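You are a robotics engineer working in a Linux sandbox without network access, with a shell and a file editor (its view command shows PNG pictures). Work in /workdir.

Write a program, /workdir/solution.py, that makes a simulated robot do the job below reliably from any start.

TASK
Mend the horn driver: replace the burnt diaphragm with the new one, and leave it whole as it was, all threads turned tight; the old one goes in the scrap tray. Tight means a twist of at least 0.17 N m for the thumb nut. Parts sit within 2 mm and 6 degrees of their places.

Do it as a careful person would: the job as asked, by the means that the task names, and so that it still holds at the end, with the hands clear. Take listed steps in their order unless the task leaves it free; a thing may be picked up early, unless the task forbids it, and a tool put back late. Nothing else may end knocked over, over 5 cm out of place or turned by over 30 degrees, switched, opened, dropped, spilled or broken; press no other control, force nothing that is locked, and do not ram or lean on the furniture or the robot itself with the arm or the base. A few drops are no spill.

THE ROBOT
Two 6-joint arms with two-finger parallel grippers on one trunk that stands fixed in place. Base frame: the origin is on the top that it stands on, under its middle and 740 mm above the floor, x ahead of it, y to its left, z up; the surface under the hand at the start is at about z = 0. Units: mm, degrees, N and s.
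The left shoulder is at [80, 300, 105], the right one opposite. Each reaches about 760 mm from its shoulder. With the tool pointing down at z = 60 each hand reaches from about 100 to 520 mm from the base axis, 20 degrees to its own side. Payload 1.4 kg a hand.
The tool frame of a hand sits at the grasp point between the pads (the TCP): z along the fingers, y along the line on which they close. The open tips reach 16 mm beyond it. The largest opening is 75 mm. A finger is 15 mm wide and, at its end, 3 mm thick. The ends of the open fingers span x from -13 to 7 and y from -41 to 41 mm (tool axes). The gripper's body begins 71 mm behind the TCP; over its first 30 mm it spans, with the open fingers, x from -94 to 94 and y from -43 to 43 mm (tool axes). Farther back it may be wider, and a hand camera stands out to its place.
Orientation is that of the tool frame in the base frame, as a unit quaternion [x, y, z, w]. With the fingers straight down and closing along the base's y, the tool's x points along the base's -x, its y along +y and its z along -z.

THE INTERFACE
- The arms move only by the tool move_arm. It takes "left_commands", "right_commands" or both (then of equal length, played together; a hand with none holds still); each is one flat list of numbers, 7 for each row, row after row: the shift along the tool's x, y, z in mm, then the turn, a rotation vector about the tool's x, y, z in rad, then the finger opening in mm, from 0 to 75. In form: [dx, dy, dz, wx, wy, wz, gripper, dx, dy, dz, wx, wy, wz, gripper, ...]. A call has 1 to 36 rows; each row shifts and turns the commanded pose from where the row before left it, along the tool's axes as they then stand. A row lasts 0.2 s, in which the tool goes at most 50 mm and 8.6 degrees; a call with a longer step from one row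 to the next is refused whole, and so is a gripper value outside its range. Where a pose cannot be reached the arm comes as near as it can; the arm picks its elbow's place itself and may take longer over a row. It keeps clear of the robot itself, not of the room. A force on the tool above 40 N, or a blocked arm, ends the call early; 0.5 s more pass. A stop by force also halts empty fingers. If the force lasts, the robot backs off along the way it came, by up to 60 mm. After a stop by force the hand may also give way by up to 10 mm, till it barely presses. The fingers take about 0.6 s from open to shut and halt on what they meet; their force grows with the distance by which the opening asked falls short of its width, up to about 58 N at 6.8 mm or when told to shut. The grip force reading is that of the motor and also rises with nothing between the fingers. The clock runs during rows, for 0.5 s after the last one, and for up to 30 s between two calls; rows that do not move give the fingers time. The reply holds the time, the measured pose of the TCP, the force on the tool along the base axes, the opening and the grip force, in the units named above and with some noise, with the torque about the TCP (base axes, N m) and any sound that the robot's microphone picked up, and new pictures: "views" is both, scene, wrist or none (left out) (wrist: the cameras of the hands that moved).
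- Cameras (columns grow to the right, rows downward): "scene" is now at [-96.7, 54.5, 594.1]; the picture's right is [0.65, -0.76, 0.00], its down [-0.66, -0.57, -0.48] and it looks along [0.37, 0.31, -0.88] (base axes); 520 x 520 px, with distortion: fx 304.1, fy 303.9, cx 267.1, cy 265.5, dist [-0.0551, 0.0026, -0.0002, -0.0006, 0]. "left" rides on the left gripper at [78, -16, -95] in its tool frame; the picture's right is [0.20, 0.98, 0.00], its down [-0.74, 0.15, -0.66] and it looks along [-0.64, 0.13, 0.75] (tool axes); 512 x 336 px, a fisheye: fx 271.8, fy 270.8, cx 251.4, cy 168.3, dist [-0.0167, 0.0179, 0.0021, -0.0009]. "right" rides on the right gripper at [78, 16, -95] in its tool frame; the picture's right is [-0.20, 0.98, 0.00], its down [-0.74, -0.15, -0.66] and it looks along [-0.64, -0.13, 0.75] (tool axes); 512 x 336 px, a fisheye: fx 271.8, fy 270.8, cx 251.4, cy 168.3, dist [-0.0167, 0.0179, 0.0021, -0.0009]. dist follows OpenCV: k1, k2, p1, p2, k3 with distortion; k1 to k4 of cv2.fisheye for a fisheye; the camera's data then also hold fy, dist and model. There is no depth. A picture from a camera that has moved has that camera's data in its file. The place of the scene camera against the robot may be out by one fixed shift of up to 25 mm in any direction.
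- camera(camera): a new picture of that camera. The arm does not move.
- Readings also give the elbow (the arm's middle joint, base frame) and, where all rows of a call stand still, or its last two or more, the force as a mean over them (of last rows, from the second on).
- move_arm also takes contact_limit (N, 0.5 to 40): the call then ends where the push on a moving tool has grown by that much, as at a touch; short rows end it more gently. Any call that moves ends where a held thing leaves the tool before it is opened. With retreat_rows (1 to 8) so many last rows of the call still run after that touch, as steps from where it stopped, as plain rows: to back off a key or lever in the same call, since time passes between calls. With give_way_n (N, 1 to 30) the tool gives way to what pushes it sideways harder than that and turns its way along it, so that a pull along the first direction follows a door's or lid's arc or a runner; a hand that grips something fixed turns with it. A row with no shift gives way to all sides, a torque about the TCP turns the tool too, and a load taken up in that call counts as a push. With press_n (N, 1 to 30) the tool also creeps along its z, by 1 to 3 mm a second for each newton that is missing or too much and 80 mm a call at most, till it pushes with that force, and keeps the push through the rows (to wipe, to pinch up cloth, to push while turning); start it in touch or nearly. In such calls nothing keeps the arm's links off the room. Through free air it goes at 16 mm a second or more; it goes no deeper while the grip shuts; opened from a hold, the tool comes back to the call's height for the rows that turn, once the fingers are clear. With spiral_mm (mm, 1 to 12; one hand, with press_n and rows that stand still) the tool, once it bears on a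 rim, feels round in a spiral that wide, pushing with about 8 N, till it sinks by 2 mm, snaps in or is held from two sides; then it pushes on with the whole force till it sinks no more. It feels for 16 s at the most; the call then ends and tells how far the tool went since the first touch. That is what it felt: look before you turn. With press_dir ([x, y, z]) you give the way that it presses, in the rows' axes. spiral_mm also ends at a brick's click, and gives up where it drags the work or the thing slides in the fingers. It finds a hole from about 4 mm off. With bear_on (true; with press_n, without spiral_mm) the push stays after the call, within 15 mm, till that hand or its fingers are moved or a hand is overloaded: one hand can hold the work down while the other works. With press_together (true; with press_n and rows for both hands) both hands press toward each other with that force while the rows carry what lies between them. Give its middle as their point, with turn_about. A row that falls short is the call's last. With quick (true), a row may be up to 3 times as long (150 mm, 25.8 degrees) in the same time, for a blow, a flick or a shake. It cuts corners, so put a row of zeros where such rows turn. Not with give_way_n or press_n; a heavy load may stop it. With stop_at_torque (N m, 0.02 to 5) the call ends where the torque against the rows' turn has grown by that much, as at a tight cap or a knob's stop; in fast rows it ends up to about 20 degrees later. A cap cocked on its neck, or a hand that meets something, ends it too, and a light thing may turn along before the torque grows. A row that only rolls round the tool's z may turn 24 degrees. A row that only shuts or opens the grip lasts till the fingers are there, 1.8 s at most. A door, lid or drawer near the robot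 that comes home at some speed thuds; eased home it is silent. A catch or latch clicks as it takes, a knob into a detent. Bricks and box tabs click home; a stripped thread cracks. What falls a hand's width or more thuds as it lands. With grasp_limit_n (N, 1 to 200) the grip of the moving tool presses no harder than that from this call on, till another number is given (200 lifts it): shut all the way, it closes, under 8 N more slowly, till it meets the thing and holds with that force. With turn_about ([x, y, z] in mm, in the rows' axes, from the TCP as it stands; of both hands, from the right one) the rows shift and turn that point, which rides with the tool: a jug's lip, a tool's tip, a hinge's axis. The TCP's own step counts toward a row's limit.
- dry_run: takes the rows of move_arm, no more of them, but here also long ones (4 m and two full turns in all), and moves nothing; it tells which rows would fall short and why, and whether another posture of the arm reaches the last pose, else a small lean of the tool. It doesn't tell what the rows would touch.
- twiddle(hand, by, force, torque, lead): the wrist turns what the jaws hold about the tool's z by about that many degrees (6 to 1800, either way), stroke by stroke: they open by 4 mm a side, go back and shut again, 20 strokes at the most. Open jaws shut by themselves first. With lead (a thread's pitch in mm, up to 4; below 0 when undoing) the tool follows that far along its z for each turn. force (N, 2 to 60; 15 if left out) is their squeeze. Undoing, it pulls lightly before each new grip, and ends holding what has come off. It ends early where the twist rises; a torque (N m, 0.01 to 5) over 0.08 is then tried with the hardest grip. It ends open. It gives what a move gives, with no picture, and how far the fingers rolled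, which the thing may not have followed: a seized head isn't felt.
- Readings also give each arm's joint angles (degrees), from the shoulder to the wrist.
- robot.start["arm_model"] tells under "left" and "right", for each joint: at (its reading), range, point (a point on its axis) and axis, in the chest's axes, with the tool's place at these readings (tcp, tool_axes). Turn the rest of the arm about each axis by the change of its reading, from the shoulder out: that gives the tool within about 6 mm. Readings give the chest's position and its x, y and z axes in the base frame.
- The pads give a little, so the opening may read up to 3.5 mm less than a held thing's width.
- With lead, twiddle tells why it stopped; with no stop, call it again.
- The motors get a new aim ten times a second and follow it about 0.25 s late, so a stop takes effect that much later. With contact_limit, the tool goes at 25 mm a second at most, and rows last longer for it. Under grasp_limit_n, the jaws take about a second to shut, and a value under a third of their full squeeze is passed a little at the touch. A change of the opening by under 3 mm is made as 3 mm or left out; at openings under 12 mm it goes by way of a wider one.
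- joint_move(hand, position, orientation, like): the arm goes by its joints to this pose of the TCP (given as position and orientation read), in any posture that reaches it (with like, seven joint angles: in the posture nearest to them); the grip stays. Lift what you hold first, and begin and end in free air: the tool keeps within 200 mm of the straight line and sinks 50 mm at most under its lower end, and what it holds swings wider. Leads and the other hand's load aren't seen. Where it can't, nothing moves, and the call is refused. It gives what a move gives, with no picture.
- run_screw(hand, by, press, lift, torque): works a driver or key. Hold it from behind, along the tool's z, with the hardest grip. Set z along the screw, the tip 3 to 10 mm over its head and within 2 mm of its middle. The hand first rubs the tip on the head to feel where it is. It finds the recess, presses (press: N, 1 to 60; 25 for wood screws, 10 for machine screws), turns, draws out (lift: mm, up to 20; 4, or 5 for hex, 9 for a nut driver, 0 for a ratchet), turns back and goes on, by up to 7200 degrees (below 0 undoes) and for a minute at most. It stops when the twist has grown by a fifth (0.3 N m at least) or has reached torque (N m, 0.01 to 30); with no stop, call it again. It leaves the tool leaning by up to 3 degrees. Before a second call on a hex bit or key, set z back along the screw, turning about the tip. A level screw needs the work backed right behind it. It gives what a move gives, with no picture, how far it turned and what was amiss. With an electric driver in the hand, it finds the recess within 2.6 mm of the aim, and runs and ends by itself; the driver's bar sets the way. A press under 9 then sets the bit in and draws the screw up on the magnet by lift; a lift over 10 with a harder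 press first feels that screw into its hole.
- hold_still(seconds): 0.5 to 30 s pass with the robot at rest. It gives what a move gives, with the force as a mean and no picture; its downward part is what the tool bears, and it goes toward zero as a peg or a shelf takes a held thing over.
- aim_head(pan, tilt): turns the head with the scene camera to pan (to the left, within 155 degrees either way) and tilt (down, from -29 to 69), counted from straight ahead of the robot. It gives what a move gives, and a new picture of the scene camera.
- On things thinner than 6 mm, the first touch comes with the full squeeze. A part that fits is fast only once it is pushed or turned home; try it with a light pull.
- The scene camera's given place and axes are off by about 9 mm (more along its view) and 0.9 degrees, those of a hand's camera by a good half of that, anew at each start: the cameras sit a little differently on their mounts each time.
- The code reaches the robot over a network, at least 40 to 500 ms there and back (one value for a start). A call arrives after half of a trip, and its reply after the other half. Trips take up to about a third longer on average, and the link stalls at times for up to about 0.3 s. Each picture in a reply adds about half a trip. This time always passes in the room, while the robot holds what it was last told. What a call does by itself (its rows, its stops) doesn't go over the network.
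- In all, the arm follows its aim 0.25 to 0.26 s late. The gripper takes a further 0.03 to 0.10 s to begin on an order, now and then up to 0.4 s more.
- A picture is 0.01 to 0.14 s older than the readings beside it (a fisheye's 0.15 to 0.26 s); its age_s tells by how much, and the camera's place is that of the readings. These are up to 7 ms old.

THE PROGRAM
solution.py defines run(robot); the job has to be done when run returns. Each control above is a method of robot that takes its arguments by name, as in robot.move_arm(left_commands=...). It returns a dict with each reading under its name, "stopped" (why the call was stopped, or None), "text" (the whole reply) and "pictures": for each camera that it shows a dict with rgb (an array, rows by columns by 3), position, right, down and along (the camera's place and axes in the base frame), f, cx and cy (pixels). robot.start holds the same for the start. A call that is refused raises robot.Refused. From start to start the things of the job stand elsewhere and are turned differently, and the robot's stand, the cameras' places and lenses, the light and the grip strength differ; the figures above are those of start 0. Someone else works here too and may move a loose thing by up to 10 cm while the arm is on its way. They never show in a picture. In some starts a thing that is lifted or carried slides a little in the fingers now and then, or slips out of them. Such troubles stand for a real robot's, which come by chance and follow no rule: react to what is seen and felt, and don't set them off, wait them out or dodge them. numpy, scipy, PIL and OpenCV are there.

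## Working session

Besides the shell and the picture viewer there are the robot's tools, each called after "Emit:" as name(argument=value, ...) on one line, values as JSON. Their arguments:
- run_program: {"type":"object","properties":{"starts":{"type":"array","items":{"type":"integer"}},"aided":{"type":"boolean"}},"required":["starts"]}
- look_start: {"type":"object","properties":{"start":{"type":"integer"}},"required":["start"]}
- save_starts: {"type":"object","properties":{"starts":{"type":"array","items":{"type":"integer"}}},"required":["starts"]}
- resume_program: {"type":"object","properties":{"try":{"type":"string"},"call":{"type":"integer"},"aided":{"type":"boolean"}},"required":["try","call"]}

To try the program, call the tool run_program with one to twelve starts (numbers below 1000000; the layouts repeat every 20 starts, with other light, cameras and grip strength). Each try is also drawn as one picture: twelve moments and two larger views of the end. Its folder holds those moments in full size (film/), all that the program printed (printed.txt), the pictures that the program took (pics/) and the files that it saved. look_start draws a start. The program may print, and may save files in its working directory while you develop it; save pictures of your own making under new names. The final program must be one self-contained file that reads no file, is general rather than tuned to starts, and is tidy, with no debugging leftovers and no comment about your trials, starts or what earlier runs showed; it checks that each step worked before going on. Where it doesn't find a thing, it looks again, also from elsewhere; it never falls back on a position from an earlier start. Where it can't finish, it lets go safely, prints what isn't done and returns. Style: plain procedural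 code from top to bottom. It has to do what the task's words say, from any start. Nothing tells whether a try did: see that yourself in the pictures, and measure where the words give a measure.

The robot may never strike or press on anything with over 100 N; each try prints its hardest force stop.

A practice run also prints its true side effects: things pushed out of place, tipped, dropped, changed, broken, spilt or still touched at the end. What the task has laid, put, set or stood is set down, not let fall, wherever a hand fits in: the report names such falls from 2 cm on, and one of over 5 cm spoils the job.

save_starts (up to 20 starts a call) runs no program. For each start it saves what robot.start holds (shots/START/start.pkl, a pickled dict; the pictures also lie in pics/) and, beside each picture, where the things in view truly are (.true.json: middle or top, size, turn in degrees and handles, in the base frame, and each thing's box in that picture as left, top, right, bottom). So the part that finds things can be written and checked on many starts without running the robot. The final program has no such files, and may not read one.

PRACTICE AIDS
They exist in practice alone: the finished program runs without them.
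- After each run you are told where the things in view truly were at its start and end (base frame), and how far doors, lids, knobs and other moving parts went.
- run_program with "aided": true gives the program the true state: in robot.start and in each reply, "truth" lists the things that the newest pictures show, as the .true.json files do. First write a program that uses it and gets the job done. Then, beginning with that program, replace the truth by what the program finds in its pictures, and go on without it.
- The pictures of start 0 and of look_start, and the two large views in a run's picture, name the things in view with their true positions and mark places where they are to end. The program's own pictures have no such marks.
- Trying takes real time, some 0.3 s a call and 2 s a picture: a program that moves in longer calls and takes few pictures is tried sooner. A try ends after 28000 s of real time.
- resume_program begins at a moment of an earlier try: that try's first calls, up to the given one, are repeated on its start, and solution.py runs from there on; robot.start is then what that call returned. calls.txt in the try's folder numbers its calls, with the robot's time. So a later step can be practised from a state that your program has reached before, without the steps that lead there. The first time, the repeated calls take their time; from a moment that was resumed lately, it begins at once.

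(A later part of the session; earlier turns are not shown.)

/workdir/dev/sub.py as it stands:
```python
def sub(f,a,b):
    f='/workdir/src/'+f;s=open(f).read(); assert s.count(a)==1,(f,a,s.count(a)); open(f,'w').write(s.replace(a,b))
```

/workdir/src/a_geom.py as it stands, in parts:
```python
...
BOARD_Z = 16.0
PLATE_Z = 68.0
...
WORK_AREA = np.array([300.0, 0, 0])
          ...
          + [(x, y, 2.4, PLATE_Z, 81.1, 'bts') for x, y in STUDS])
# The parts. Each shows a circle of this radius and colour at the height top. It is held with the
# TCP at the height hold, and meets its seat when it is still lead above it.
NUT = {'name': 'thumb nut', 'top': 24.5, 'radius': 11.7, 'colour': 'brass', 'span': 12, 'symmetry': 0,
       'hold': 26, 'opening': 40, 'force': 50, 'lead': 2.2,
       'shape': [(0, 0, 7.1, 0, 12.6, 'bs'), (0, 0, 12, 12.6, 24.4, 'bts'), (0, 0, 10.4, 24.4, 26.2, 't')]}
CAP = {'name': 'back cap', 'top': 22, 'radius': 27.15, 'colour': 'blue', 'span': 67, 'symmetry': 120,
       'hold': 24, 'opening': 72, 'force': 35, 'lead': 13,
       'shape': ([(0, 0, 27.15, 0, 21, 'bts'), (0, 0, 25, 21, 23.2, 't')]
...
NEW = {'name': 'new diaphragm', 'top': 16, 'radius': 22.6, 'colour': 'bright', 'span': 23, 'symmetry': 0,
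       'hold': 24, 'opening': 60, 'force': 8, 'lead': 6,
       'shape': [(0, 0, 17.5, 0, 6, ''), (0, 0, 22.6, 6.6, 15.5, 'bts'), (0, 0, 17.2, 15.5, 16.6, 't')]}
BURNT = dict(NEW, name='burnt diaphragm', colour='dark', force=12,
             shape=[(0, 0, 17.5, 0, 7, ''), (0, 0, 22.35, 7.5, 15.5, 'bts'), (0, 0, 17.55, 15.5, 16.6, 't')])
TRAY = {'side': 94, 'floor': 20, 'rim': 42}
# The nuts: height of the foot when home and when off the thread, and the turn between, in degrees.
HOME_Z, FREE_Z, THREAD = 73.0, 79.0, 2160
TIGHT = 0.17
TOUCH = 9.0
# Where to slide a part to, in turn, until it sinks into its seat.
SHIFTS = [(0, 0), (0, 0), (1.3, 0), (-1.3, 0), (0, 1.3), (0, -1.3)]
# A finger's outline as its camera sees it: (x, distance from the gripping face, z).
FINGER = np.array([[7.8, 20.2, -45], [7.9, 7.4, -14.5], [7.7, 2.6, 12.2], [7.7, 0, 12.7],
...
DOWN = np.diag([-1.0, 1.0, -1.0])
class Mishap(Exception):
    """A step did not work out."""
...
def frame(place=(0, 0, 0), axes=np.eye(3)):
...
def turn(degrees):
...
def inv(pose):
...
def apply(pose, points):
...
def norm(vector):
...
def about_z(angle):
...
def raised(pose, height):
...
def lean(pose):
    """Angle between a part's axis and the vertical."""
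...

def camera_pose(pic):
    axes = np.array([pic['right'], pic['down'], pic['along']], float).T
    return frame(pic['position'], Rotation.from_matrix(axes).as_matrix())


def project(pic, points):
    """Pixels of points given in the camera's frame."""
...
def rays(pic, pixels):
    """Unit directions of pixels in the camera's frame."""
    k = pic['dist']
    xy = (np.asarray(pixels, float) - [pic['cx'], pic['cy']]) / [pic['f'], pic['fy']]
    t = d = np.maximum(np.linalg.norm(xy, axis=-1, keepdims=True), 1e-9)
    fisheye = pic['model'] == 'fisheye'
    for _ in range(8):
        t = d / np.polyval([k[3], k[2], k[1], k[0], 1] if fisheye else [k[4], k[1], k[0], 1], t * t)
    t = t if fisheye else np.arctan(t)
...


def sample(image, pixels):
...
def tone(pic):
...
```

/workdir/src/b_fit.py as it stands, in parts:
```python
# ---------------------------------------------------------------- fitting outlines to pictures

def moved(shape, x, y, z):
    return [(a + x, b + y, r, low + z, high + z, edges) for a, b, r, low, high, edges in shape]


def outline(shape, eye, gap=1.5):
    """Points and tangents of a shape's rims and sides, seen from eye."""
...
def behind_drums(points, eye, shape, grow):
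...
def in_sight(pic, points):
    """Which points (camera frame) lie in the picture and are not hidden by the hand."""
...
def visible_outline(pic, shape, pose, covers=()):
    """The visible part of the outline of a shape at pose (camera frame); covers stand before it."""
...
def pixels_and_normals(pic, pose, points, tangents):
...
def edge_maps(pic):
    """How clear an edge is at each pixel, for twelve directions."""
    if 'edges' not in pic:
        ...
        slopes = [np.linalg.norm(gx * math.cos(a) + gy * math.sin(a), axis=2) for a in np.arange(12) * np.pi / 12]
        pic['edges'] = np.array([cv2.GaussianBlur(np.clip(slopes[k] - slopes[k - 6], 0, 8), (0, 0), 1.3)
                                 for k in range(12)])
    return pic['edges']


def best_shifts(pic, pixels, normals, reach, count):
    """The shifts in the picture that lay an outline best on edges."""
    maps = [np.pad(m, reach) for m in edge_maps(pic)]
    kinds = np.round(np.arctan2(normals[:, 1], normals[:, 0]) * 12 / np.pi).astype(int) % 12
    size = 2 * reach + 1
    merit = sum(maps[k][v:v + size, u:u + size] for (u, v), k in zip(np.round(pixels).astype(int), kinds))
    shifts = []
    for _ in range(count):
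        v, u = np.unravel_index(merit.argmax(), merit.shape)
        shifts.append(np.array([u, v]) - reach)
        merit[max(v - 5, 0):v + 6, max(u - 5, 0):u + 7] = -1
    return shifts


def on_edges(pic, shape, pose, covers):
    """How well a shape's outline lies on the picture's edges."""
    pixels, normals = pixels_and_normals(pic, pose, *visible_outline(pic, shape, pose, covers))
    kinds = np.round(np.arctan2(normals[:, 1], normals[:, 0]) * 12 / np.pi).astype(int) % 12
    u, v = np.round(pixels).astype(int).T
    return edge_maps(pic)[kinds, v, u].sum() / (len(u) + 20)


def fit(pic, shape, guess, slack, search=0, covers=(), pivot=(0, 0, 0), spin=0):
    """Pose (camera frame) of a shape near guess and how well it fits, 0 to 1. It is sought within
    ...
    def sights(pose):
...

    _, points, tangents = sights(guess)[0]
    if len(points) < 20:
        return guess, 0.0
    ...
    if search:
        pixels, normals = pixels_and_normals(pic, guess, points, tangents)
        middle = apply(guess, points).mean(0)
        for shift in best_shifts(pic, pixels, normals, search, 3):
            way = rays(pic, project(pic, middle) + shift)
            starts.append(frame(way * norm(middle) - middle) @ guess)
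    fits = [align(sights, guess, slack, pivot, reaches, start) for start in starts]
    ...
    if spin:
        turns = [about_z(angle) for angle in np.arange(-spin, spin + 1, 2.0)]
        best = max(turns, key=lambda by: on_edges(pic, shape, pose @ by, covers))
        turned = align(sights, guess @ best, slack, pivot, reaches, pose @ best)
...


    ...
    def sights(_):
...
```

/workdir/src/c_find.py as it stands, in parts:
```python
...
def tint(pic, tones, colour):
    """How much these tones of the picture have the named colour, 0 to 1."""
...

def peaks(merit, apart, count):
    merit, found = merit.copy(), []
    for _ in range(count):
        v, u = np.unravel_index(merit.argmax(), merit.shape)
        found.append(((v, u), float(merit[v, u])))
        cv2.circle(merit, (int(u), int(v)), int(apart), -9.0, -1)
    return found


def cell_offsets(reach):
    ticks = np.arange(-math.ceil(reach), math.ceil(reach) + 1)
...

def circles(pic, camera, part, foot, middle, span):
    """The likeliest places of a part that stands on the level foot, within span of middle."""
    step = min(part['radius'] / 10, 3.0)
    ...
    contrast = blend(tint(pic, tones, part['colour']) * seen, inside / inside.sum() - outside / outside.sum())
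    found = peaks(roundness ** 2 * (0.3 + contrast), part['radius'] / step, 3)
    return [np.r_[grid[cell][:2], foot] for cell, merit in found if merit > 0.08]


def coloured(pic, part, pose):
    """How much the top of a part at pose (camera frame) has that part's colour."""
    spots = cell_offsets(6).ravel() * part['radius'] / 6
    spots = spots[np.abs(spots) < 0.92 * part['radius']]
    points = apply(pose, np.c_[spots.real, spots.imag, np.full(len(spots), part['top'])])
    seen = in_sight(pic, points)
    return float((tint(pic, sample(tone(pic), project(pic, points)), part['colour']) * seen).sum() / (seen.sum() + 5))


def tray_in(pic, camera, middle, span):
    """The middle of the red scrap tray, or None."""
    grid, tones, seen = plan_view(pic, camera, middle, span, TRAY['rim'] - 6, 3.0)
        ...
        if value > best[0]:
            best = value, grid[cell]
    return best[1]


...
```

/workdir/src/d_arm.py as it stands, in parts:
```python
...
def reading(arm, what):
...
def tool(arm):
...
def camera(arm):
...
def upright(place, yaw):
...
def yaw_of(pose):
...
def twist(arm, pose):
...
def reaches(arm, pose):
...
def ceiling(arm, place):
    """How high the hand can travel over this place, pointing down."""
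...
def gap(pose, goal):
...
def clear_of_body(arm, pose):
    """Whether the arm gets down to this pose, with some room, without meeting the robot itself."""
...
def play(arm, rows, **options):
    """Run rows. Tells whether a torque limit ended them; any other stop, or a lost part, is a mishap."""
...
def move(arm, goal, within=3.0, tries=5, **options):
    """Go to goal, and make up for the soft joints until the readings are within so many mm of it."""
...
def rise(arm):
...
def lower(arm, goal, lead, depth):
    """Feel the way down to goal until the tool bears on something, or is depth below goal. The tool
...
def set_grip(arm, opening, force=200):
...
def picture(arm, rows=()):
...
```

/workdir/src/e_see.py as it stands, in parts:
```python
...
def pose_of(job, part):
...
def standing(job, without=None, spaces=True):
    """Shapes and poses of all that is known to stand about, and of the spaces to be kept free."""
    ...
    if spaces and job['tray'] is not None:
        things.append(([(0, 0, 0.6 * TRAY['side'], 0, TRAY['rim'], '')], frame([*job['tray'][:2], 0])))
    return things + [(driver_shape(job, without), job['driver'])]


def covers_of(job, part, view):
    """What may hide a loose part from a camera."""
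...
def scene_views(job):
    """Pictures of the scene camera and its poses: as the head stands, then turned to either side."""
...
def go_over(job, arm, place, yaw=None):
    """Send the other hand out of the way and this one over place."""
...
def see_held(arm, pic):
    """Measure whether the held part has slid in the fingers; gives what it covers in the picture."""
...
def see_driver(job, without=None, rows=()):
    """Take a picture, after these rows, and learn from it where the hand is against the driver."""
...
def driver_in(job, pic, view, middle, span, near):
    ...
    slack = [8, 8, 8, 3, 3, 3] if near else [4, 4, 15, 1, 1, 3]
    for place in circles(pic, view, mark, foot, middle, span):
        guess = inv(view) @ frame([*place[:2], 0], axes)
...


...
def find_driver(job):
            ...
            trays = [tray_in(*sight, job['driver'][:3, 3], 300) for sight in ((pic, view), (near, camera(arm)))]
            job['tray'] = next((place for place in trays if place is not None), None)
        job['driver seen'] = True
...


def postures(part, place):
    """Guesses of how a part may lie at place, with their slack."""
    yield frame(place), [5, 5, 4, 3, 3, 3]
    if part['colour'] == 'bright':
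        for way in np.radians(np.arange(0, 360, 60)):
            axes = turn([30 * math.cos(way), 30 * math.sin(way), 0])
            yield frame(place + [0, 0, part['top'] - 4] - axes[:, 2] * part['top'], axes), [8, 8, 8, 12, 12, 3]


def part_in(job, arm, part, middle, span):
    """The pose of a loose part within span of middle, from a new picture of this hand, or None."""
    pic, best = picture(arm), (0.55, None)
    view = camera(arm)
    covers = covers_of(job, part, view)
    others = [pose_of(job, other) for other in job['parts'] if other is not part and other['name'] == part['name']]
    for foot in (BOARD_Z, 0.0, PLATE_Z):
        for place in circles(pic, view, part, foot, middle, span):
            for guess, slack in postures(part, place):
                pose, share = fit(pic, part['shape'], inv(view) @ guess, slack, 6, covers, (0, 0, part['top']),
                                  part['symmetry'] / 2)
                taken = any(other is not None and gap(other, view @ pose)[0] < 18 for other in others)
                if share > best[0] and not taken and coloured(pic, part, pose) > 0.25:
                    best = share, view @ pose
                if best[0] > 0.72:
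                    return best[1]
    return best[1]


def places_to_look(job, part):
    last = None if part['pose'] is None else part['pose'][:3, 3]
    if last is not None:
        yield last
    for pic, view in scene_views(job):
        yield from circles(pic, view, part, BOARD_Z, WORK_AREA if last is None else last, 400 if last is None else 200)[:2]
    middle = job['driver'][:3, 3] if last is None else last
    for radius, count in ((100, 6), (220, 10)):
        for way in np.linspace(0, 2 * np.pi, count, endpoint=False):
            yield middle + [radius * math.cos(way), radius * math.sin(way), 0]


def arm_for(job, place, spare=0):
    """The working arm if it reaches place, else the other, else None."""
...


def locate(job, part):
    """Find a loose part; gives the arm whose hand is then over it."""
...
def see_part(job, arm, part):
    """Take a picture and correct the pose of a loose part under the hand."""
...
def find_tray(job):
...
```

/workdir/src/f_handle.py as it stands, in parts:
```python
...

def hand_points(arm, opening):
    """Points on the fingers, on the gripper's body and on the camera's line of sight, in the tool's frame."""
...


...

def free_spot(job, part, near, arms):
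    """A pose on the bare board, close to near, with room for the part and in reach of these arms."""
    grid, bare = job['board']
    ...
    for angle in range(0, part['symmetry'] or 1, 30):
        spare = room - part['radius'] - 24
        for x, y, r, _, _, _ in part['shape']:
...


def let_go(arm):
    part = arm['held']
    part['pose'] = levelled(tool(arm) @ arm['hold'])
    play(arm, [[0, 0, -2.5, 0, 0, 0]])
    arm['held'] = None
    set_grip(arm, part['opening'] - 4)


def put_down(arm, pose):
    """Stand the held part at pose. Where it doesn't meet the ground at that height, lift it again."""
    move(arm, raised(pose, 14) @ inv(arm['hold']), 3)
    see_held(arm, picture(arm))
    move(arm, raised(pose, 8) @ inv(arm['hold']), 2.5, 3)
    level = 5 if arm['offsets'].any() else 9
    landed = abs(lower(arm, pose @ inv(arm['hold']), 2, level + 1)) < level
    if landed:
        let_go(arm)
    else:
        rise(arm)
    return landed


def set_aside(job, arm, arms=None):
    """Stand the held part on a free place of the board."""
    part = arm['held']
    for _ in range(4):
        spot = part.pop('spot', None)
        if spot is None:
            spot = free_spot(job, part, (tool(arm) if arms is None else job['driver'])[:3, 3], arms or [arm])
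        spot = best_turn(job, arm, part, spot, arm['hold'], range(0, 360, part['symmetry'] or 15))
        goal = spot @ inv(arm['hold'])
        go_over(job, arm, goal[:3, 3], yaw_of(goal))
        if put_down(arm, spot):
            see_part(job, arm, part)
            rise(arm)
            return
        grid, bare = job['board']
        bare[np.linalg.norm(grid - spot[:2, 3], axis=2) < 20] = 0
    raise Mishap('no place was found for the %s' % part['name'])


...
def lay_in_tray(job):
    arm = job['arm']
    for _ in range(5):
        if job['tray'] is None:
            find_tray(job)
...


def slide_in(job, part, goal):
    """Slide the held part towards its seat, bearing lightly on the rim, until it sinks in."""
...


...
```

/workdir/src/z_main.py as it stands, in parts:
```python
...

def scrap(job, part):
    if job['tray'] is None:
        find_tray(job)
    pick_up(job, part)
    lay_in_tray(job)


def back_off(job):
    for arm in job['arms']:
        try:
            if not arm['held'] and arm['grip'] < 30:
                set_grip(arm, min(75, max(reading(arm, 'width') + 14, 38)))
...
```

View /workdir/pics/a.png

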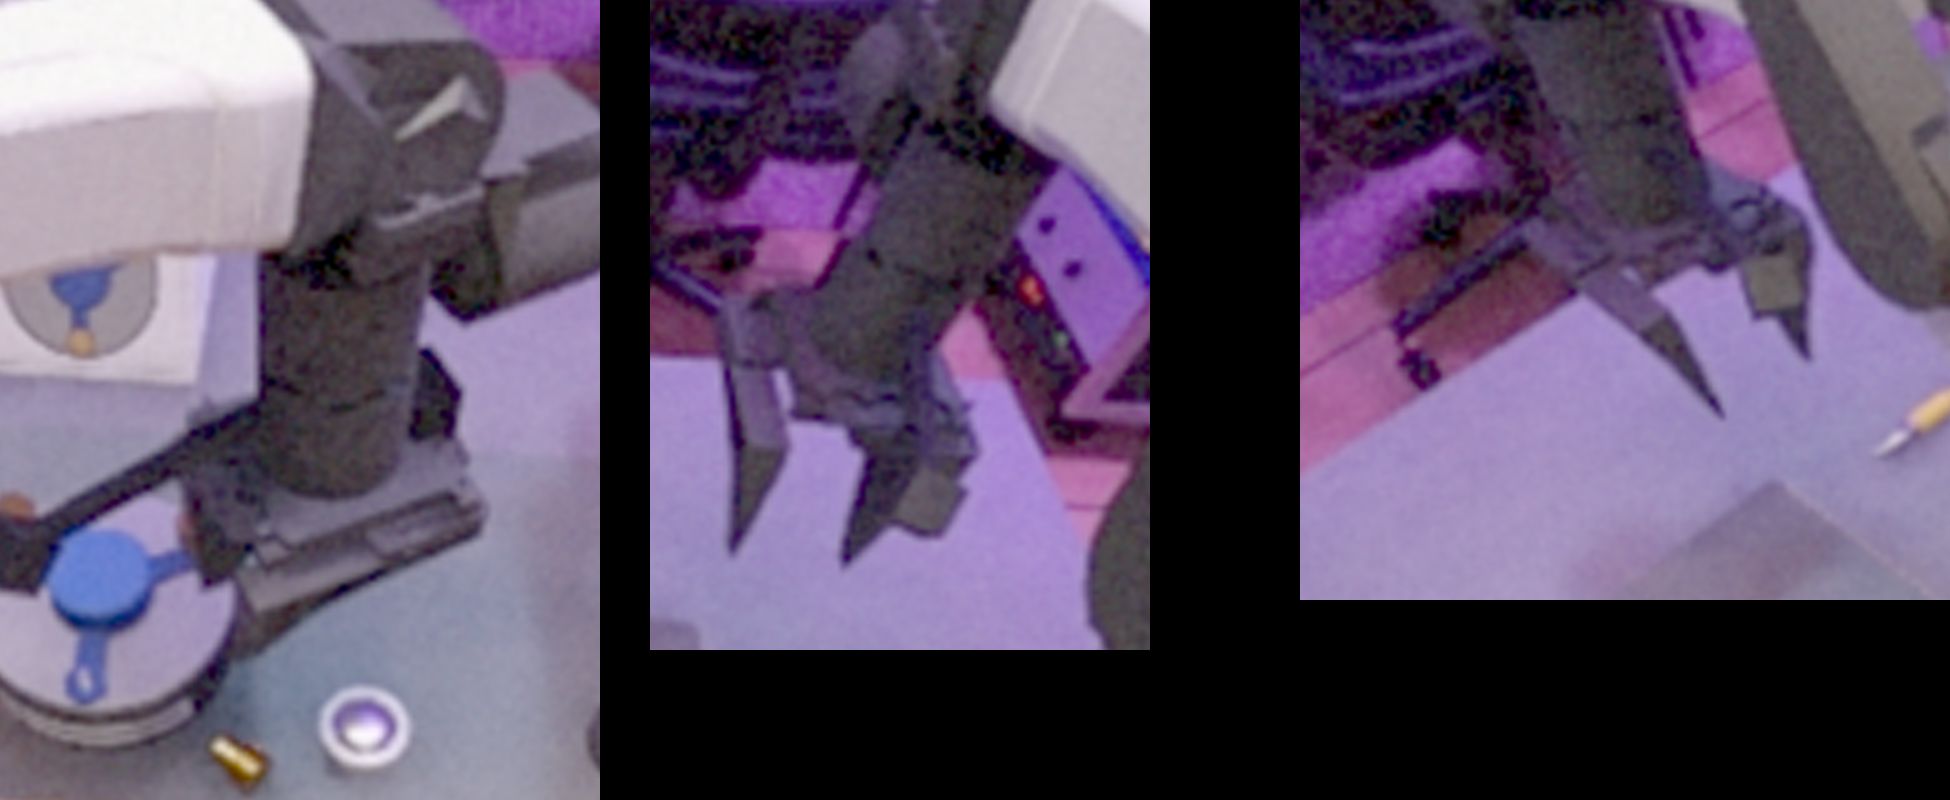

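```bash
cd /workdir; cp -r src dev/src_020; W=150 dev/log.sh 020_start31 290 325 | grep -E "<|truth|PRINT" | cut -c1-160 | head -20; cat > /tmp/p2.py <<'E'
exec(open('/workdir/dev/sub.py').read())
# ---- geometry
sub('a_geom.py','''# The parts. Each shows a circle of this radius and colour at the height top. It is held with the
# TCP at the height hold, and meets its seat when it is still lead above it.
''','''# The parts. Each shows a circle of this radius and colour at the height top. It is gripped at the
# height middle, with the TCP at the height hold, and meets its seat when it is still lead above it.
# It can lie with its axis at the angles rests from the vertical.
''')
sub('a_geom.py',"""'hold': 26, 'opening': 40, 'force': 50, 'lead': 2.2,
       'shape': [(0, 0, 7.1, 0, 12.6, 'bs'), (0, 0, 12, 12.6, 24.4, 'bts'), (0, 0, 10.4, 24.4, 26.2, 't')]}""",
"""'middle': 18.5, 'hold': 26, 'opening': 40, 'force': 50, 'lead': 2.2, 'rests': (0, 90, 180),
       'shape': [(0, 0, 2.6, 0, 1, 'b'), (0, 0, 7.1, 0, 12.6, 'bs'), (0, 0, 12, 12.6, 24.4, 'bts'),
                 (0, 0, 10.4, 24.4, 26.2, 't')]}""")
sub('a_geom.py',"'hold': 24, 'opening': 72, 'force': 35, 'lead': 13,","'middle': 14, 'hold': 24, 'opening': 72, 'force': 35, 'lead': 13, 'rests': (0,),")
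sub('a_geom.py',"'hold': 24, 'opening': 60, 'force': 8, 'lead': 6,","'middle': 11, 'hold': 24, 'opening': 60, 'force': 8, 'lead': 6, 'rests': (0, 90, 180),")
sub('a_geom.py',"(0, 0, 17.2, 15.5, 16.6, 't')]}","(0, 0, 17.2, 15.5, 16.6, 't'), DOME]}")
sub('a_geom.py',"(0, 0, 17.55, 15.5, 16.6, 't')])","(0, 0, 17.55, 15.5, 16.6, 't'), DOME])")
sub('a_geom.py',"# The parts. Each","DOME = (0, 0, 4, 16.6, 22, '')\n# The parts. Each")
sub('a_geom.py',"TRAY = {'side': 94, 'floor': 20, 'rim': 42}\n","""TRAY = {'side': 94, 'floor': 20, 'rim': 42,
        'shape': [(0, 0, 50, 0, 20, '')] + [(x, y, 5, 0, 42, '') for x in range(-44, 45, 11) for y in range(-44, 45, 11)
                                            if 44 in (abs(x), abs(y))]}
""")
sub('a_geom.py',"TOUCH = 9.0\n","TOUCH = 9.0\n# How far the hand can lean at the board before its body touches.\nTILT = 42.0\n")
sub('a_geom.py','''def camera_pose(pic):''','''def bearing(direction):
    return math.degrees(math.atan2(direction[1], direction[0]))


def middle_of(part, pose):
    return apply(pose, [0, 0, part['middle']])


def lowest(part, pose):
    """The height of a part's lowest point."""
    slope = math.sin(math.radians(lean(pose)))
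    return min(apply(pose, [x, y, z])[2] - r * slope for x, y, r, low, high, _ in part['shape'] for z in (low, high))


def resting(part, place, axes):
    """The pose of a part with these axes that rests on place."""
    pose = frame(place - axes[:, 2] * part['middle'], axes)
    return raised(pose, place[2] - lowest(part, pose))


def righted(part, pose, angle):
    """A part's pose, turned about its middle by this angle towards the upright."""
    axis = np.cross(pose[:3, 2], [0, 0, 1])
    axes = turn(axis * angle / max(norm(axis), 1e-9)) @ pose[:3, :3]
    return frame(middle_of(part, pose) - axes[:, 2] * part['middle'], axes)


def camera_pose(pic):''')

# ---- fitting
sub('b_fit.py','''def best_shifts(pic, pixels, normals, reach, count):
    """The shifts in the picture that lay an outline best on edges."""
    maps = [np.pad(m, reach) for m in edge_maps(pic)]
    kinds = np.round(np.arctan2(normals[:, 1], normals[:, 0]) * 12 / np.pi).astype(int) % 12
    size = 2 * reach + 1
    merit = sum(maps[k][v:v + size, u:u + size] for (u, v), k in zip(np.round(pixels).astype(int), kinds))
    shifts = []
    for _ in range(count):
        v, u = np.unravel_index(merit.argmax(), merit.shape)
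        shifts.append(np.array([u, v]) - reach)
        merit[max(v - 5, 0):v + 6, max(u - 5, 0):u + 7] = -1
    return shifts


def on_edges(pic, shape, pose, covers):
    """How well a shape's outline lies on the picture's edges."""
    pixels, normals = pixels_and_normals(pic, pose, *visible_outline(pic, shape, pose, covers))
    kinds = np.round(np.arctan2(normals[:, 1], normals[:, 0]) * 12 / np.pi).astype(int) % 12
    u, v = np.round(pixels).astype(int).T
    return edge_maps(pic)[kinds, v, u].sum() / (len(u) + 20)
''','''def on_edges(pic, shape, pose, covers, reach=0):
    """How well a shape's outline lies on the picture's edges, for each shift within reach pixels."""
    pixels, normals = pixels_and_normals(pic, pose, *visible_outline(pic, shape, pose, covers))
    kinds = np.round(np.arctan2(normals[:, 1], normals[:, 0]) * 12 / np.pi).astype(int) % 12
    corners, size = np.round(pixels).astype(int) + RIM - reach, 2 * reach + 1
    windows = (edge_maps(pic)[k, v:v + size, u:u + size] for (u, v), k in zip(corners, kinds))
    return sum(windows, np.zeros((size, size))) / (len(kinds) + 20)


def peaks(merit, apart, count):
    merit, found = merit.copy(), []
    for _ in range(count):
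        v, u = np.unravel_index(merit.argmax(), merit.shape)
        found.append(((v, u), float(merit[v, u])))
        cv2.circle(merit, (int(u), int(v)), int(apart), -1e9, -1)
    return found
''')
sub('b_fit.py','''        pic['edges'] = np.array([cv2.GaussianBlur(np.clip(slopes[k] - slopes[k - 6], 0, 8), (0, 0), 1.3)
                                 for k in range(12)])''','''        pic['edges'] = np.array([np.pad(cv2.GaussianBlur(np.clip(slopes[k] - slopes[k - 6], 0, 8), (0, 0), 1.3), RIM)
                                 for k in range(12)])''')
sub('b_fit.py','"""How clear an edge is at each pixel, for twelve directions."""','"""How clear an edge is at each pixel, for twelve directions, with a blank rim all round."""')
sub('b_fit.py','''fitting outlines to pictures

''','''fitting outlines to pictures

RIM = 32


''')
sub('b_fit.py','''    _, points, tangents = sights(guess)[0]
''','''    _, points, _ = sights(guess)[0]
''')
sub('b_fit.py','''        pixels, normals = pixels_and_normals(pic, guess, points, tangents)
        middle = apply(guess, points).mean(0)
        for shift in best_shifts(pic, pixels, normals, search, 3):
            way = rays(pic, project(pic, middle) + shift)
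''','''        middle = apply(guess, points).mean(0)
        for (v, u), _ in peaks(on_edges(pic, shape, guess, covers, search), 6, 3):
            way = rays(pic, project(pic, middle) + [u - search, v - search])
''')
sub('b_fit.py',"on_edges(pic, shape, pose @ by, covers))","on_edges(pic, shape, pose @ by, covers).max())")
sub('c_find.py','''def peaks(merit, apart, count):
    merit, found = merit.copy(), []
    for _ in range(count):
        v, u = np.unravel_index(merit.argmax(), merit.shape)
        found.append(((v, u), float(merit[v, u])))
        cv2.circle(merit, (int(u), int(v)), int(apart), -9.0, -1)
    return found


''','')
sub('c_find.py','''def circles(pic, camera, part, foot, middle, span):
    """The likeliest places of a part that stands on the level foot, within span of middle."""''','''def likely_places(pic, camera, part, foot, middle, span):
    """Where a part may be on the level foot, within span of middle: circles, then patches of its colour."""''')
sub('c_find.py','''    found = peaks(roundness ** 2 * (0.3 + contrast), part['radius'] / step, 3)
    return [np.r_[grid[cell][:2], foot] for cell, merit in found if merit > 0.08]
''','''    return [[np.r_[grid[cell][:2], foot] for cell, value in peaks(merit, part['radius'] / step, count) if value > 0.08]
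            for merit, count in ((roundness ** 2 * (0.3 + contrast), 3), (0.3 * contrast, 5))]
''')
sub('c_find.py','''    """How much the top of a part at pose (camera frame) has that part's colour."""
    spots = cell_offsets(6).ravel() * part['radius'] / 6
    spots = spots[np.abs(spots) < 0.92 * part['radius']]
    points = apply(pose, np.c_[spots.real, spots.imag, np.full(len(spots), part['top'])])
    seen = in_sight(pic, points)
    return float((tint(pic, sample(tone(pic), project(pic, points)), part['colour']) * seen).sum() / (seen.sum() + 5))
''','''    """How much of a part at pose (camera frame) is in sight and has that part's colour."""
    spots = cell_offsets(6).ravel() * part['radius'] / 6
    spots = spots[np.abs(spots) < 0.92 * part['radius']]
    points = apply(pose, np.c_[spots.real, spots.imag, np.full(len(spots), (part['top'] + part['middle']) / 2)])
    seen = in_sight(pic, points)
    for cover, where in covers:
        seen &= ~behind_drums(apply(inv(where), points), inv(where)[:3, 3], cover, 1.5)
    return float((tint(pic, sample(tone(pic), project(pic, points)), part['colour']) * seen).mean())


def in_view(pic, part, pose, covers):
    """The share of a part's outline that nothing hides."""
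    eye = inv(pose)[:3, 3]
    facing = ~behind_drums(outline(part['shape'], eye)[0], eye, part['shape'], -0.3)
    return len(visible_outline(pic, part['shape'], pose, covers)[0]) / facing.sum()
''')
sub('c_find.py','def coloured(pic, part, pose):','def coloured(pic, part, pose, covers):')
sub('c_find.py','"""The middle of the red scrap tray, or None."""','"""The pose of the red scrap tray, or None."""')
sub('c_find.py',"best = value, grid[cell]","best = value, frame([*grid[cell][:2], 0]) @ about_z(-math.degrees(angle))")

# ---- seeing
sub('e_see.py',"things.append(([(0, 0, 0.6 * TRAY['side'], 0, TRAY['rim'], '')], frame([*job['tray'][:2], 0])))","things.append((TRAY['shape'], job['tray']))")
sub('e_see.py',"for place in circles(pic, view, mark, foot, middle, span):","for place in likely_places(pic, view, mark, foot, middle, span)[0]:")
sub('e_see.py',"next((place for place in trays if place is not None), None)","next((pose for pose in trays if pose is not None), None)")
s=open('/workdir/src/e_see.py').read()
a=s.index('def postures(');b=s.index('def arm_for(')
s=s[:a]+'''def postures(part, place):
    """The ways in which a part that has fallen may lie at place."""
    for angle in range(0, max(part['rests'][-1], 60) + 1, 30):
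        for way in range(0, 360, 30 if angle % 180 else 360):
            yield resting(part, place, turn([0, 0, way]) @ turn([0, angle, 0]))


def can_rest(job, place):
    """Whether there is something to rest on at place: the driver's plate, the board or the table."""
    grid, bare = job['board']
    away = norm(place[:2] - job['driver'][:2, 3])
    if place[2] > BOARD_Z:
        return away < 75
    return away > 65 and (place[2] > 0 or not bare[np.linalg.norm(grid - place[:2], axis=2) < 12].all())


def part_in(job, arm, part, middle, span):
    """The pose of a loose part within span of middle, from a new picture of this hand, or None."""
    pic = picture(arm)
    view = camera(arm)
    covers = covers_of(job, part, view)
    others = [middle_of(other, pose_of(job, other)) for other in job['nuts'] if other is not part]

    def judged(guess, slack):
        pose, share = fit(pic, part['shape'], guess, slack, 12, covers, (0, 0, part['top']), part['symmetry'] / 2)
        taken = any(norm(middle_of(part, view @ pose) - other) < 18 for other in others)
        if taken or coloured(pic, part, pose, covers) < 0.2:
            return 0.0, None
        steady = min(abs(lean(view @ pose) - angle) for angle in part['rests']) < 8
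        return share * min(1.0, 0.4 + in_view(pic, part, pose, covers)) + 0.05 * steady, view @ pose

    levels = [likely_places(pic, view, part, foot, middle, span) for foot in (BOARD_Z, 0.0, PLATE_Z)]
    circles, patches = ([place for level in levels for place in level[k] if can_rest(job, place)] for k in (0, 1))
    found = [(0.65, None)]
    for place in circles:
        found.append(judged(inv(view) @ frame(place), [5, 5, 4, 3, 3, 3]))
        if found[-1][0] > 0.85:
            return found[-1][1]
    guesses = [inv(view) @ pose for place in circles + patches for pose in postures(part, place)]
    guesses = [guess for guess in guesses if coloured(pic, part, guess, covers) > 0.12]
    guesses.sort(key=lambda guess: -on_edges(pic, part['shape'], guess, covers, 12).max())
    found += [judged(guess, [8, 8, 8, 12, 12, 3]) for guess in guesses[:12]]
    return max(found, key=lambda result: result[0])[1]


def places_to_look(job, part):
    last = None if part['pose'] is None else part['pose'][:3, 3]
    if last is not None:
        yield last
    middle = job['driver'][:3, 3] if last is None else last
    for pic, view in scene_views(job):
        circles, patches = likely_places(pic, view, part, BOARD_Z, *((WORK_AREA, 400) if last is None else (last, 200)))
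        yield from circles[:2] + patches[:2]
    for radius, count in ((100, 6), (220, 10)):
        for way in np.linspace(0, 2 * np.pi, count, endpoint=False):
            yield middle + [radius * math.cos(way), radius * math.sin(way), 0]


'''+s[b:]
open('/workdir/src/e_see.py','w').write(s)
sub('e_see.py','''    view = camera(arm)
    pose, share = fit(pic, part['shape'], inv(view) @ part['pose'], [5, 5, 2, 3, 3, 2], 16,
                      covers_of(job, part, view), (0, 0, part['top']), 4 * bool(part['symmetry']))
    if share < 0.5:
''','''    view = camera(arm)
    guess, covers = inv(view) @ part['pose'], covers_of(job, part, view)
    if in_view(pic, part, guess, covers) < 0.3:
        return
    slack = [5, 5, 2, 3, 3, 2] if lean(part['pose']) < 45 else [5, 5, 4, 5, 5, 2]
    pose, share = fit(pic, part['shape'], guess, slack, 16, covers, (0, 0, part['top']), 4 * bool(part['symmetry']))
    if share < 0.5:
''')

# ---- handling
s=open('/workdir/src/f_handle.py').read()
a=s.index('def hand_points(');b=s.index('def free_spot(')
s=s[:a]+'''def hand_points(opening):
    """Points on the fingers and on the gripper's body, in the tool's frame."""
    fingers = [(x, side * (opening / 2 + y), z)
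               for z, back, thick in ((15, -7, 3), (0, -18, 5), (-15, -30, 8), (-30, -43, 13), (-45, -56, 20))
               for x in np.linspace(back, 8, 5) for y in (0, thick) for side in (1, -1)]
    return np.vstack([fingers, [(x, y, -71) for x in np.linspace(-94, 94, 11) for y in np.linspace(-43, 43, 5)]])


def clearances(things, hands, points, ground):
    """For each pose of the hand, how near these of its points come to what stands higher than ground."""
    hands, nearest = np.array(hands), 99.0
    points = points @ hands[:, :3, :3].transpose(0, 2, 1) + hands[:, None, :3, 3]
    for shape, pose in things:
        local = apply(inv(pose), points)
        for x, y, r, _, high, _ in shape:
            if pose[2, 3] + high > ground + 4:
                away = np.maximum(np.hypot(local[..., 0] - x, local[..., 1] - y) - r, local[..., 2] - high)
                nearest = np.minimum(nearest, away.min(1))
    return nearest


def freest(job, arm, part, ground, hands, costs=0.0):
    """The numbers of those poses that the hand can take, the one with the most room and view first."""
    things = standing(job, part)
    room = clearances(things, hands, hand_points(part['opening']), ground)
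    view = clearances(things, hands, np.linspace([12, 0, 5], arm['mount'][:3, 3], 12), ground)
    twists = np.abs([twist(arm, hand) for hand in hands])
    costs = costs + 8 * np.maximum(12 - np.minimum(room, np.maximum(view, 4)), 0) + 30 * np.maximum(2 - room, 0)
    for k in np.argsort(costs + 0.3 * twists):
        if twists[k] < 95 and reaches(arm, hands[k]) and clear_of_body(arm, hands[k]):
            yield k


def pitch(hold):
    """The angle between a held part's axis and the fingers."""
    return 180 - lean(hold)


def gripping(part, pose, axis, angle, tilt):
    """The pose of the tool round a part: turned by angle from one of its axes, and leaning by tilt."""
    axes = turn([0, 0, bearing(pose[:3, axis]) + angle]) @ turn([0, tilt, 0]) @ DOWN
    hand = frame(middle_of(part, pose), axes) @ frame([0, 0, part['middle'] - part['hold']])
    return raised(hand, max(0, lowest(part, pose) + 19 - hand[2, 3]))


def best_grip(job, arm, part, pose):
    """How to grip a part: across its axis and as nearly from its top as there is room for.
    A nut that lies on its side can also be taken by its ends."""
    axis, leaning = 2 if 30 < lean(pose) < 150 else 0, lean(pose) * (5 < lean(pose) < TILT)
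    first = (bearing(pose[:3, 2]) - bearing(pose[:3, axis])) * (lean(pose) > 5)
    grips, hands, costs = [], [], []
    for angle in first + np.arange(0, 360, 15):
        for tilt in (0,) if part['fitted'] else {0, leaning, -leaning, 20, -20, TILT, -TILT}:
            hand = gripping(part, pose, axis, angle, tilt)
            hold = inv(hand) @ pose
            skew = math.degrees(math.asin(min(abs(hold[1, 2]), 1)))
            seated = job['driver'] @ part['seat'] @ inv(hold)
            stays = not part['symmetry'] or pitch(hold) > 8 or abs(twist(arm, seated)) < 95
            if stays and (skew < 12 or skew > 80 and part['name'] == NUT['name']):
                grips.append((axis, angle, tilt))
                hands.append(hand)
                costs.append(1.2 * pitch(hold) + 40 * (pitch(hold) > 8) + min(skew, 15))
    return next((grips[k] for k in freest(job, arm, part, lowest(part, pose), hands, np.array(costs))), None)


def best_release(job, arm, spot):
    """The pose of the tool that stands the held part on spot, or else lays it there as nearly upright
    as the hand can, in such a way that the next grip can turn it further."""
    part, hold = arm['held'], arm['hold']
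    pose = frame(axes=DOWN) @ hold
    rest = next((angle for angle in part['rests'] if pitch(hold) - TILT < angle + 10), 0)
    pose = righted(part, pose, min(TILT, pitch(hold) - rest))
    first = bearing(spot[:3, 0]) - bearing(pose[:3, 0])
    poses = [resting(part, spot[:3, 3], turn([0, 0, first + angle]) @ pose[:3, :3])
             for angle in range(0, 360, part['symmetry'] or 15)]
    hands = [pose @ inv(hold) for pose in poses]
    for k in freest(job, arm, part, spot[2, 3], hands):
        grip = rest and best_grip(job, arm, part, poses[k])
        if not rest or grip and pitch(inv(gripping(part, poses[k], *grip)) @ poses[k]) < rest - 30:
            return hands[k]
    return None


def take_hold(arm, part, pose):
    set_grip(arm, 0, part['force'])
    if abs(reading(arm, 'width') - 2 * part['radius'] + 0.5) > 3.5 or reading(arm, 'finger_force') < 3:
        raise Mishap('the fingers missed the %s' % part['name'])
    hold = inv(tool(arm)) @ pose
    hold[1, 3] = -hold[1, 2] * part['hold'] / 2
    arm.update(held=part, hold=hold)
    part.update(pose=pose, fitted=False)


def grasp(job, arm, part):
    """Take a part from its seat or from where it lies, and lift it."""
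    grip = best_grip(job, arm, part, pose_of(job, part))
    if not grip:
        raise Mishap('the hand cannot reach the %s' % part['name'])

    def goal():
        return gripping(part, pose_of(job, part), *grip)

    arm['grip'] = part['opening']
    go_over(job, arm, goal()[:3, 3], yaw_of(goal()))
    for height, within in ((45, 6), (24, 3), (0, 1.5)):
        if goal()[2, 3] + height < tool(arm)[2, 3]:
            move(arm, raised(goal(), height), within, contact_limit=None if height else TOUCH)
        if part['fitted']:
            see_driver(job)
        else:
            see_part(job, arm, part)
    move(arm, goal(), 1.5, 3, contact_limit=TOUCH)
    if gap(tool(arm), goal())[0] > 6:
        raise Mishap('the hand does not get down to the %s' % part['name'])
    take_hold(arm, part, pose_of(job, part))
    see_held(arm, picture(arm))
    rise(arm)


'''+s[b:]
a=s.index('def let_go(');b=s.index('def slide_in(')
s=s[:a]+'''def let_go(arm):
    part, pose = arm['held'], tool(arm) @ arm['hold']
    part['pose'] = righted(part, pose, min((lean(pose) - angle for angle in part['rests']), key=abs))
    play(arm, [[0, 0, -2.5, 0, 0, 0]])
    arm['held'] = None
    set_grip(arm, part['opening'] - 4)


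def put_down(arm, goal):
    """Let the held part go with the tool at goal. Where it doesn't meet the ground there, lift it again."""
    pose = goal @ arm['hold']
    move(arm, raised(goal, 14), 3)
    see_held(arm, picture(arm))
    goal = pose @ inv(arm['hold'])
    move(arm, raised(goal, 8), 2.5, 3)
    level = 5 if arm['offsets'].any() and pitch(arm['hold']) < 20 else 9
    landed = abs(lower(arm, goal, 2, level + 1)) < level
    if landed:
        let_go(arm)
    else:
        rise(arm)
    return landed


def set_aside(job, arm, arms=None):
    """Put the held part down on a free place of the board."""
    part, askew = arm['held'], pitch(arm['hold']) > 20
    for _ in range(8):
        spot = part.pop('spot', None)
        if spot is None:
            near = (tool(arm) if arms is None else job['driver'])[:3, 3]
            spot = free_spot(job, part, near, arms or [arm], 55 if askew else 24)
        goal = best_release(job, arm, spot)
        if goal is not None:
            go_over(job, arm, goal[:3, 3], yaw_of(goal))
            if askew:
                move(arm, raised(goal, 50), 8, 2)
            if put_down(arm, goal):
                see_part(job, arm, part)
                rise(arm)
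                return
        grid, bare = job['board']
        bare[np.linalg.norm(grid - spot[:2, 3], axis=2) < 10] = 0
    raise Mishap('no place was found for the %s' % part['name'])


def within_reach(job, part):
    """Find a loose part; where only the other hand reaches it, that hand passes it on over the board."""
    for _ in range(3):
        arm = locate(job, part)
        if arm is job['arm']:
            return
        grasp(job, arm, part)
        set_aside(job, arm, job['arms'])
    raise Mishap('the %s stays out of reach' % part['name'])


def pick_up(job, part):
    """Take a part from its top. One that has fallen over is first stood up, a quarter turn at a time."""
    arm = job['arm']
    for _ in range(7):
        if arm['held'] is part:
            if pitch(arm['hold']) < 10:
                return
            set_aside(job, arm)
        if not part['fitted']:
            within_reach(job, part)
        grasp(job, arm, part)
    raise Mishap('the %s could not be stood up' % part['name'])


def lay_in_tray(job):
    arm = job['arm']
    for _ in range(5):
        if job['tray'] is None:
            find_tray(job)
        place = job['tray'][:3, 3]
        go_over(job, arm, place)
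        for height in (75, 40, 0):
            job['tray'] = tray_in(picture(arm), camera(arm), place, 180)
            if job['tray'] is None or norm(job['tray'][:3, 3] - place) > 30:
                break
            if height:
                place = job['tray'][:3, 3]
                goal = best_release(job, arm, raised(job['tray'], TRAY['floor']))
                if goal is None:
                    raise Mishap('the hand cannot reach the scrap tray')
                move(arm, raised(goal, min(height, ceiling(arm, place) - 45)), 3)
            elif put_down(arm, goal):
                rise(arm)
                return
    raise Mishap('the burnt diaphragm could not be laid in the tray')


'''+s[b:]
open('/workdir/src/f_handle.py','w').write(s)
sub('f_handle.py','''def free_spot(job, part, near, arms):
    """A pose on the bare board, close to near, with room for the part and in reach of these arms."""''','''def free_spot(job, part, near, arms, margin=24):
    """A pose on the bare board, close to near, with a margin round the part and in reach of these arms."""''')
sub('f_handle.py',"spare = room - part['radius'] - 24","spare = room - part['radius'] - margin")
sub('z_main.py','''def scrap(job, part):
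    if job['tray'] is None:
        find_tray(job)
    pick_up(job, part)
''','''def scrap(job, part):
    if not part['fitted'] and job['arm']['held'] is not part:
        arm = locate(job, part)
        place = middle_of(part, part['pose'])
        tray = tray_in(picture(arm), camera(arm), place, 120)
        if tray is not None and np.abs(apply(inv(tray), place)[:2]).max() < 32 and place[2] < TRAY['rim'] - 4:
            return
    if job['tray'] is None:
        find_tray(job)
    pick_up(job, part)
''')
sub('z_main.py',"    for _ in range(5):\n        try:","    for _ in range(8):\n        try:")
E
python3 /tmp/p2.py && dev/build.sh && python3 dev/lint.py
```

```text
[290]   truth ['burnt di 258,260,36 t1 y-60']
[291]   truth ['burnt di 257,262,33 t1 y-60']
[292]   truth ['burnt di 258,262,32 t1 y-60']
[293]   truth ['burnt di 257,262,31 t1 y-60']
[294] <lower [257.9,268.8,42.8]/0 2 -> -0.11
[296]   truth ['burnt di 257,262,31 t0 y-60']
[296] <let_go -> None [0.96,-0.03,22.77] tcp [257.61,269.07,42.63]
[296] <put_down [256.8,269.0,20.0]/0 -> True
[297] <attempt scrap burnt diaphragm -> True
[299] <part_in left new diaphragm -> [244.0,20.7,17.8]/0
[299] <locate new diaphragm -> left
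[301]   truth ['new diap 245,8,27 t0 y180']
[302]   truth ['new diap 287,-75,27 t0 y179']
[302] PRINT Trying again: the new diaphragm is not where it was
[305]   truth ['burnt di 257,262,31 t0 y-60']
[305] <part_in left new diaphragm -> [290.2,-68.7,17.4]/1
[308] <part_in right new diaphragm -> [284.6,-91.5,18.6]/3
[308] <locate new diaphragm -> right
[322] <take_hold new diaphragm [289.9,-88.0,18.2]/4 -> None [0.43,0.0,25.33] tcp [289.9,-87.6,43.5]
[324]   truth ['new diap 287,-75,116 t0 y179']
unused [] long []
```

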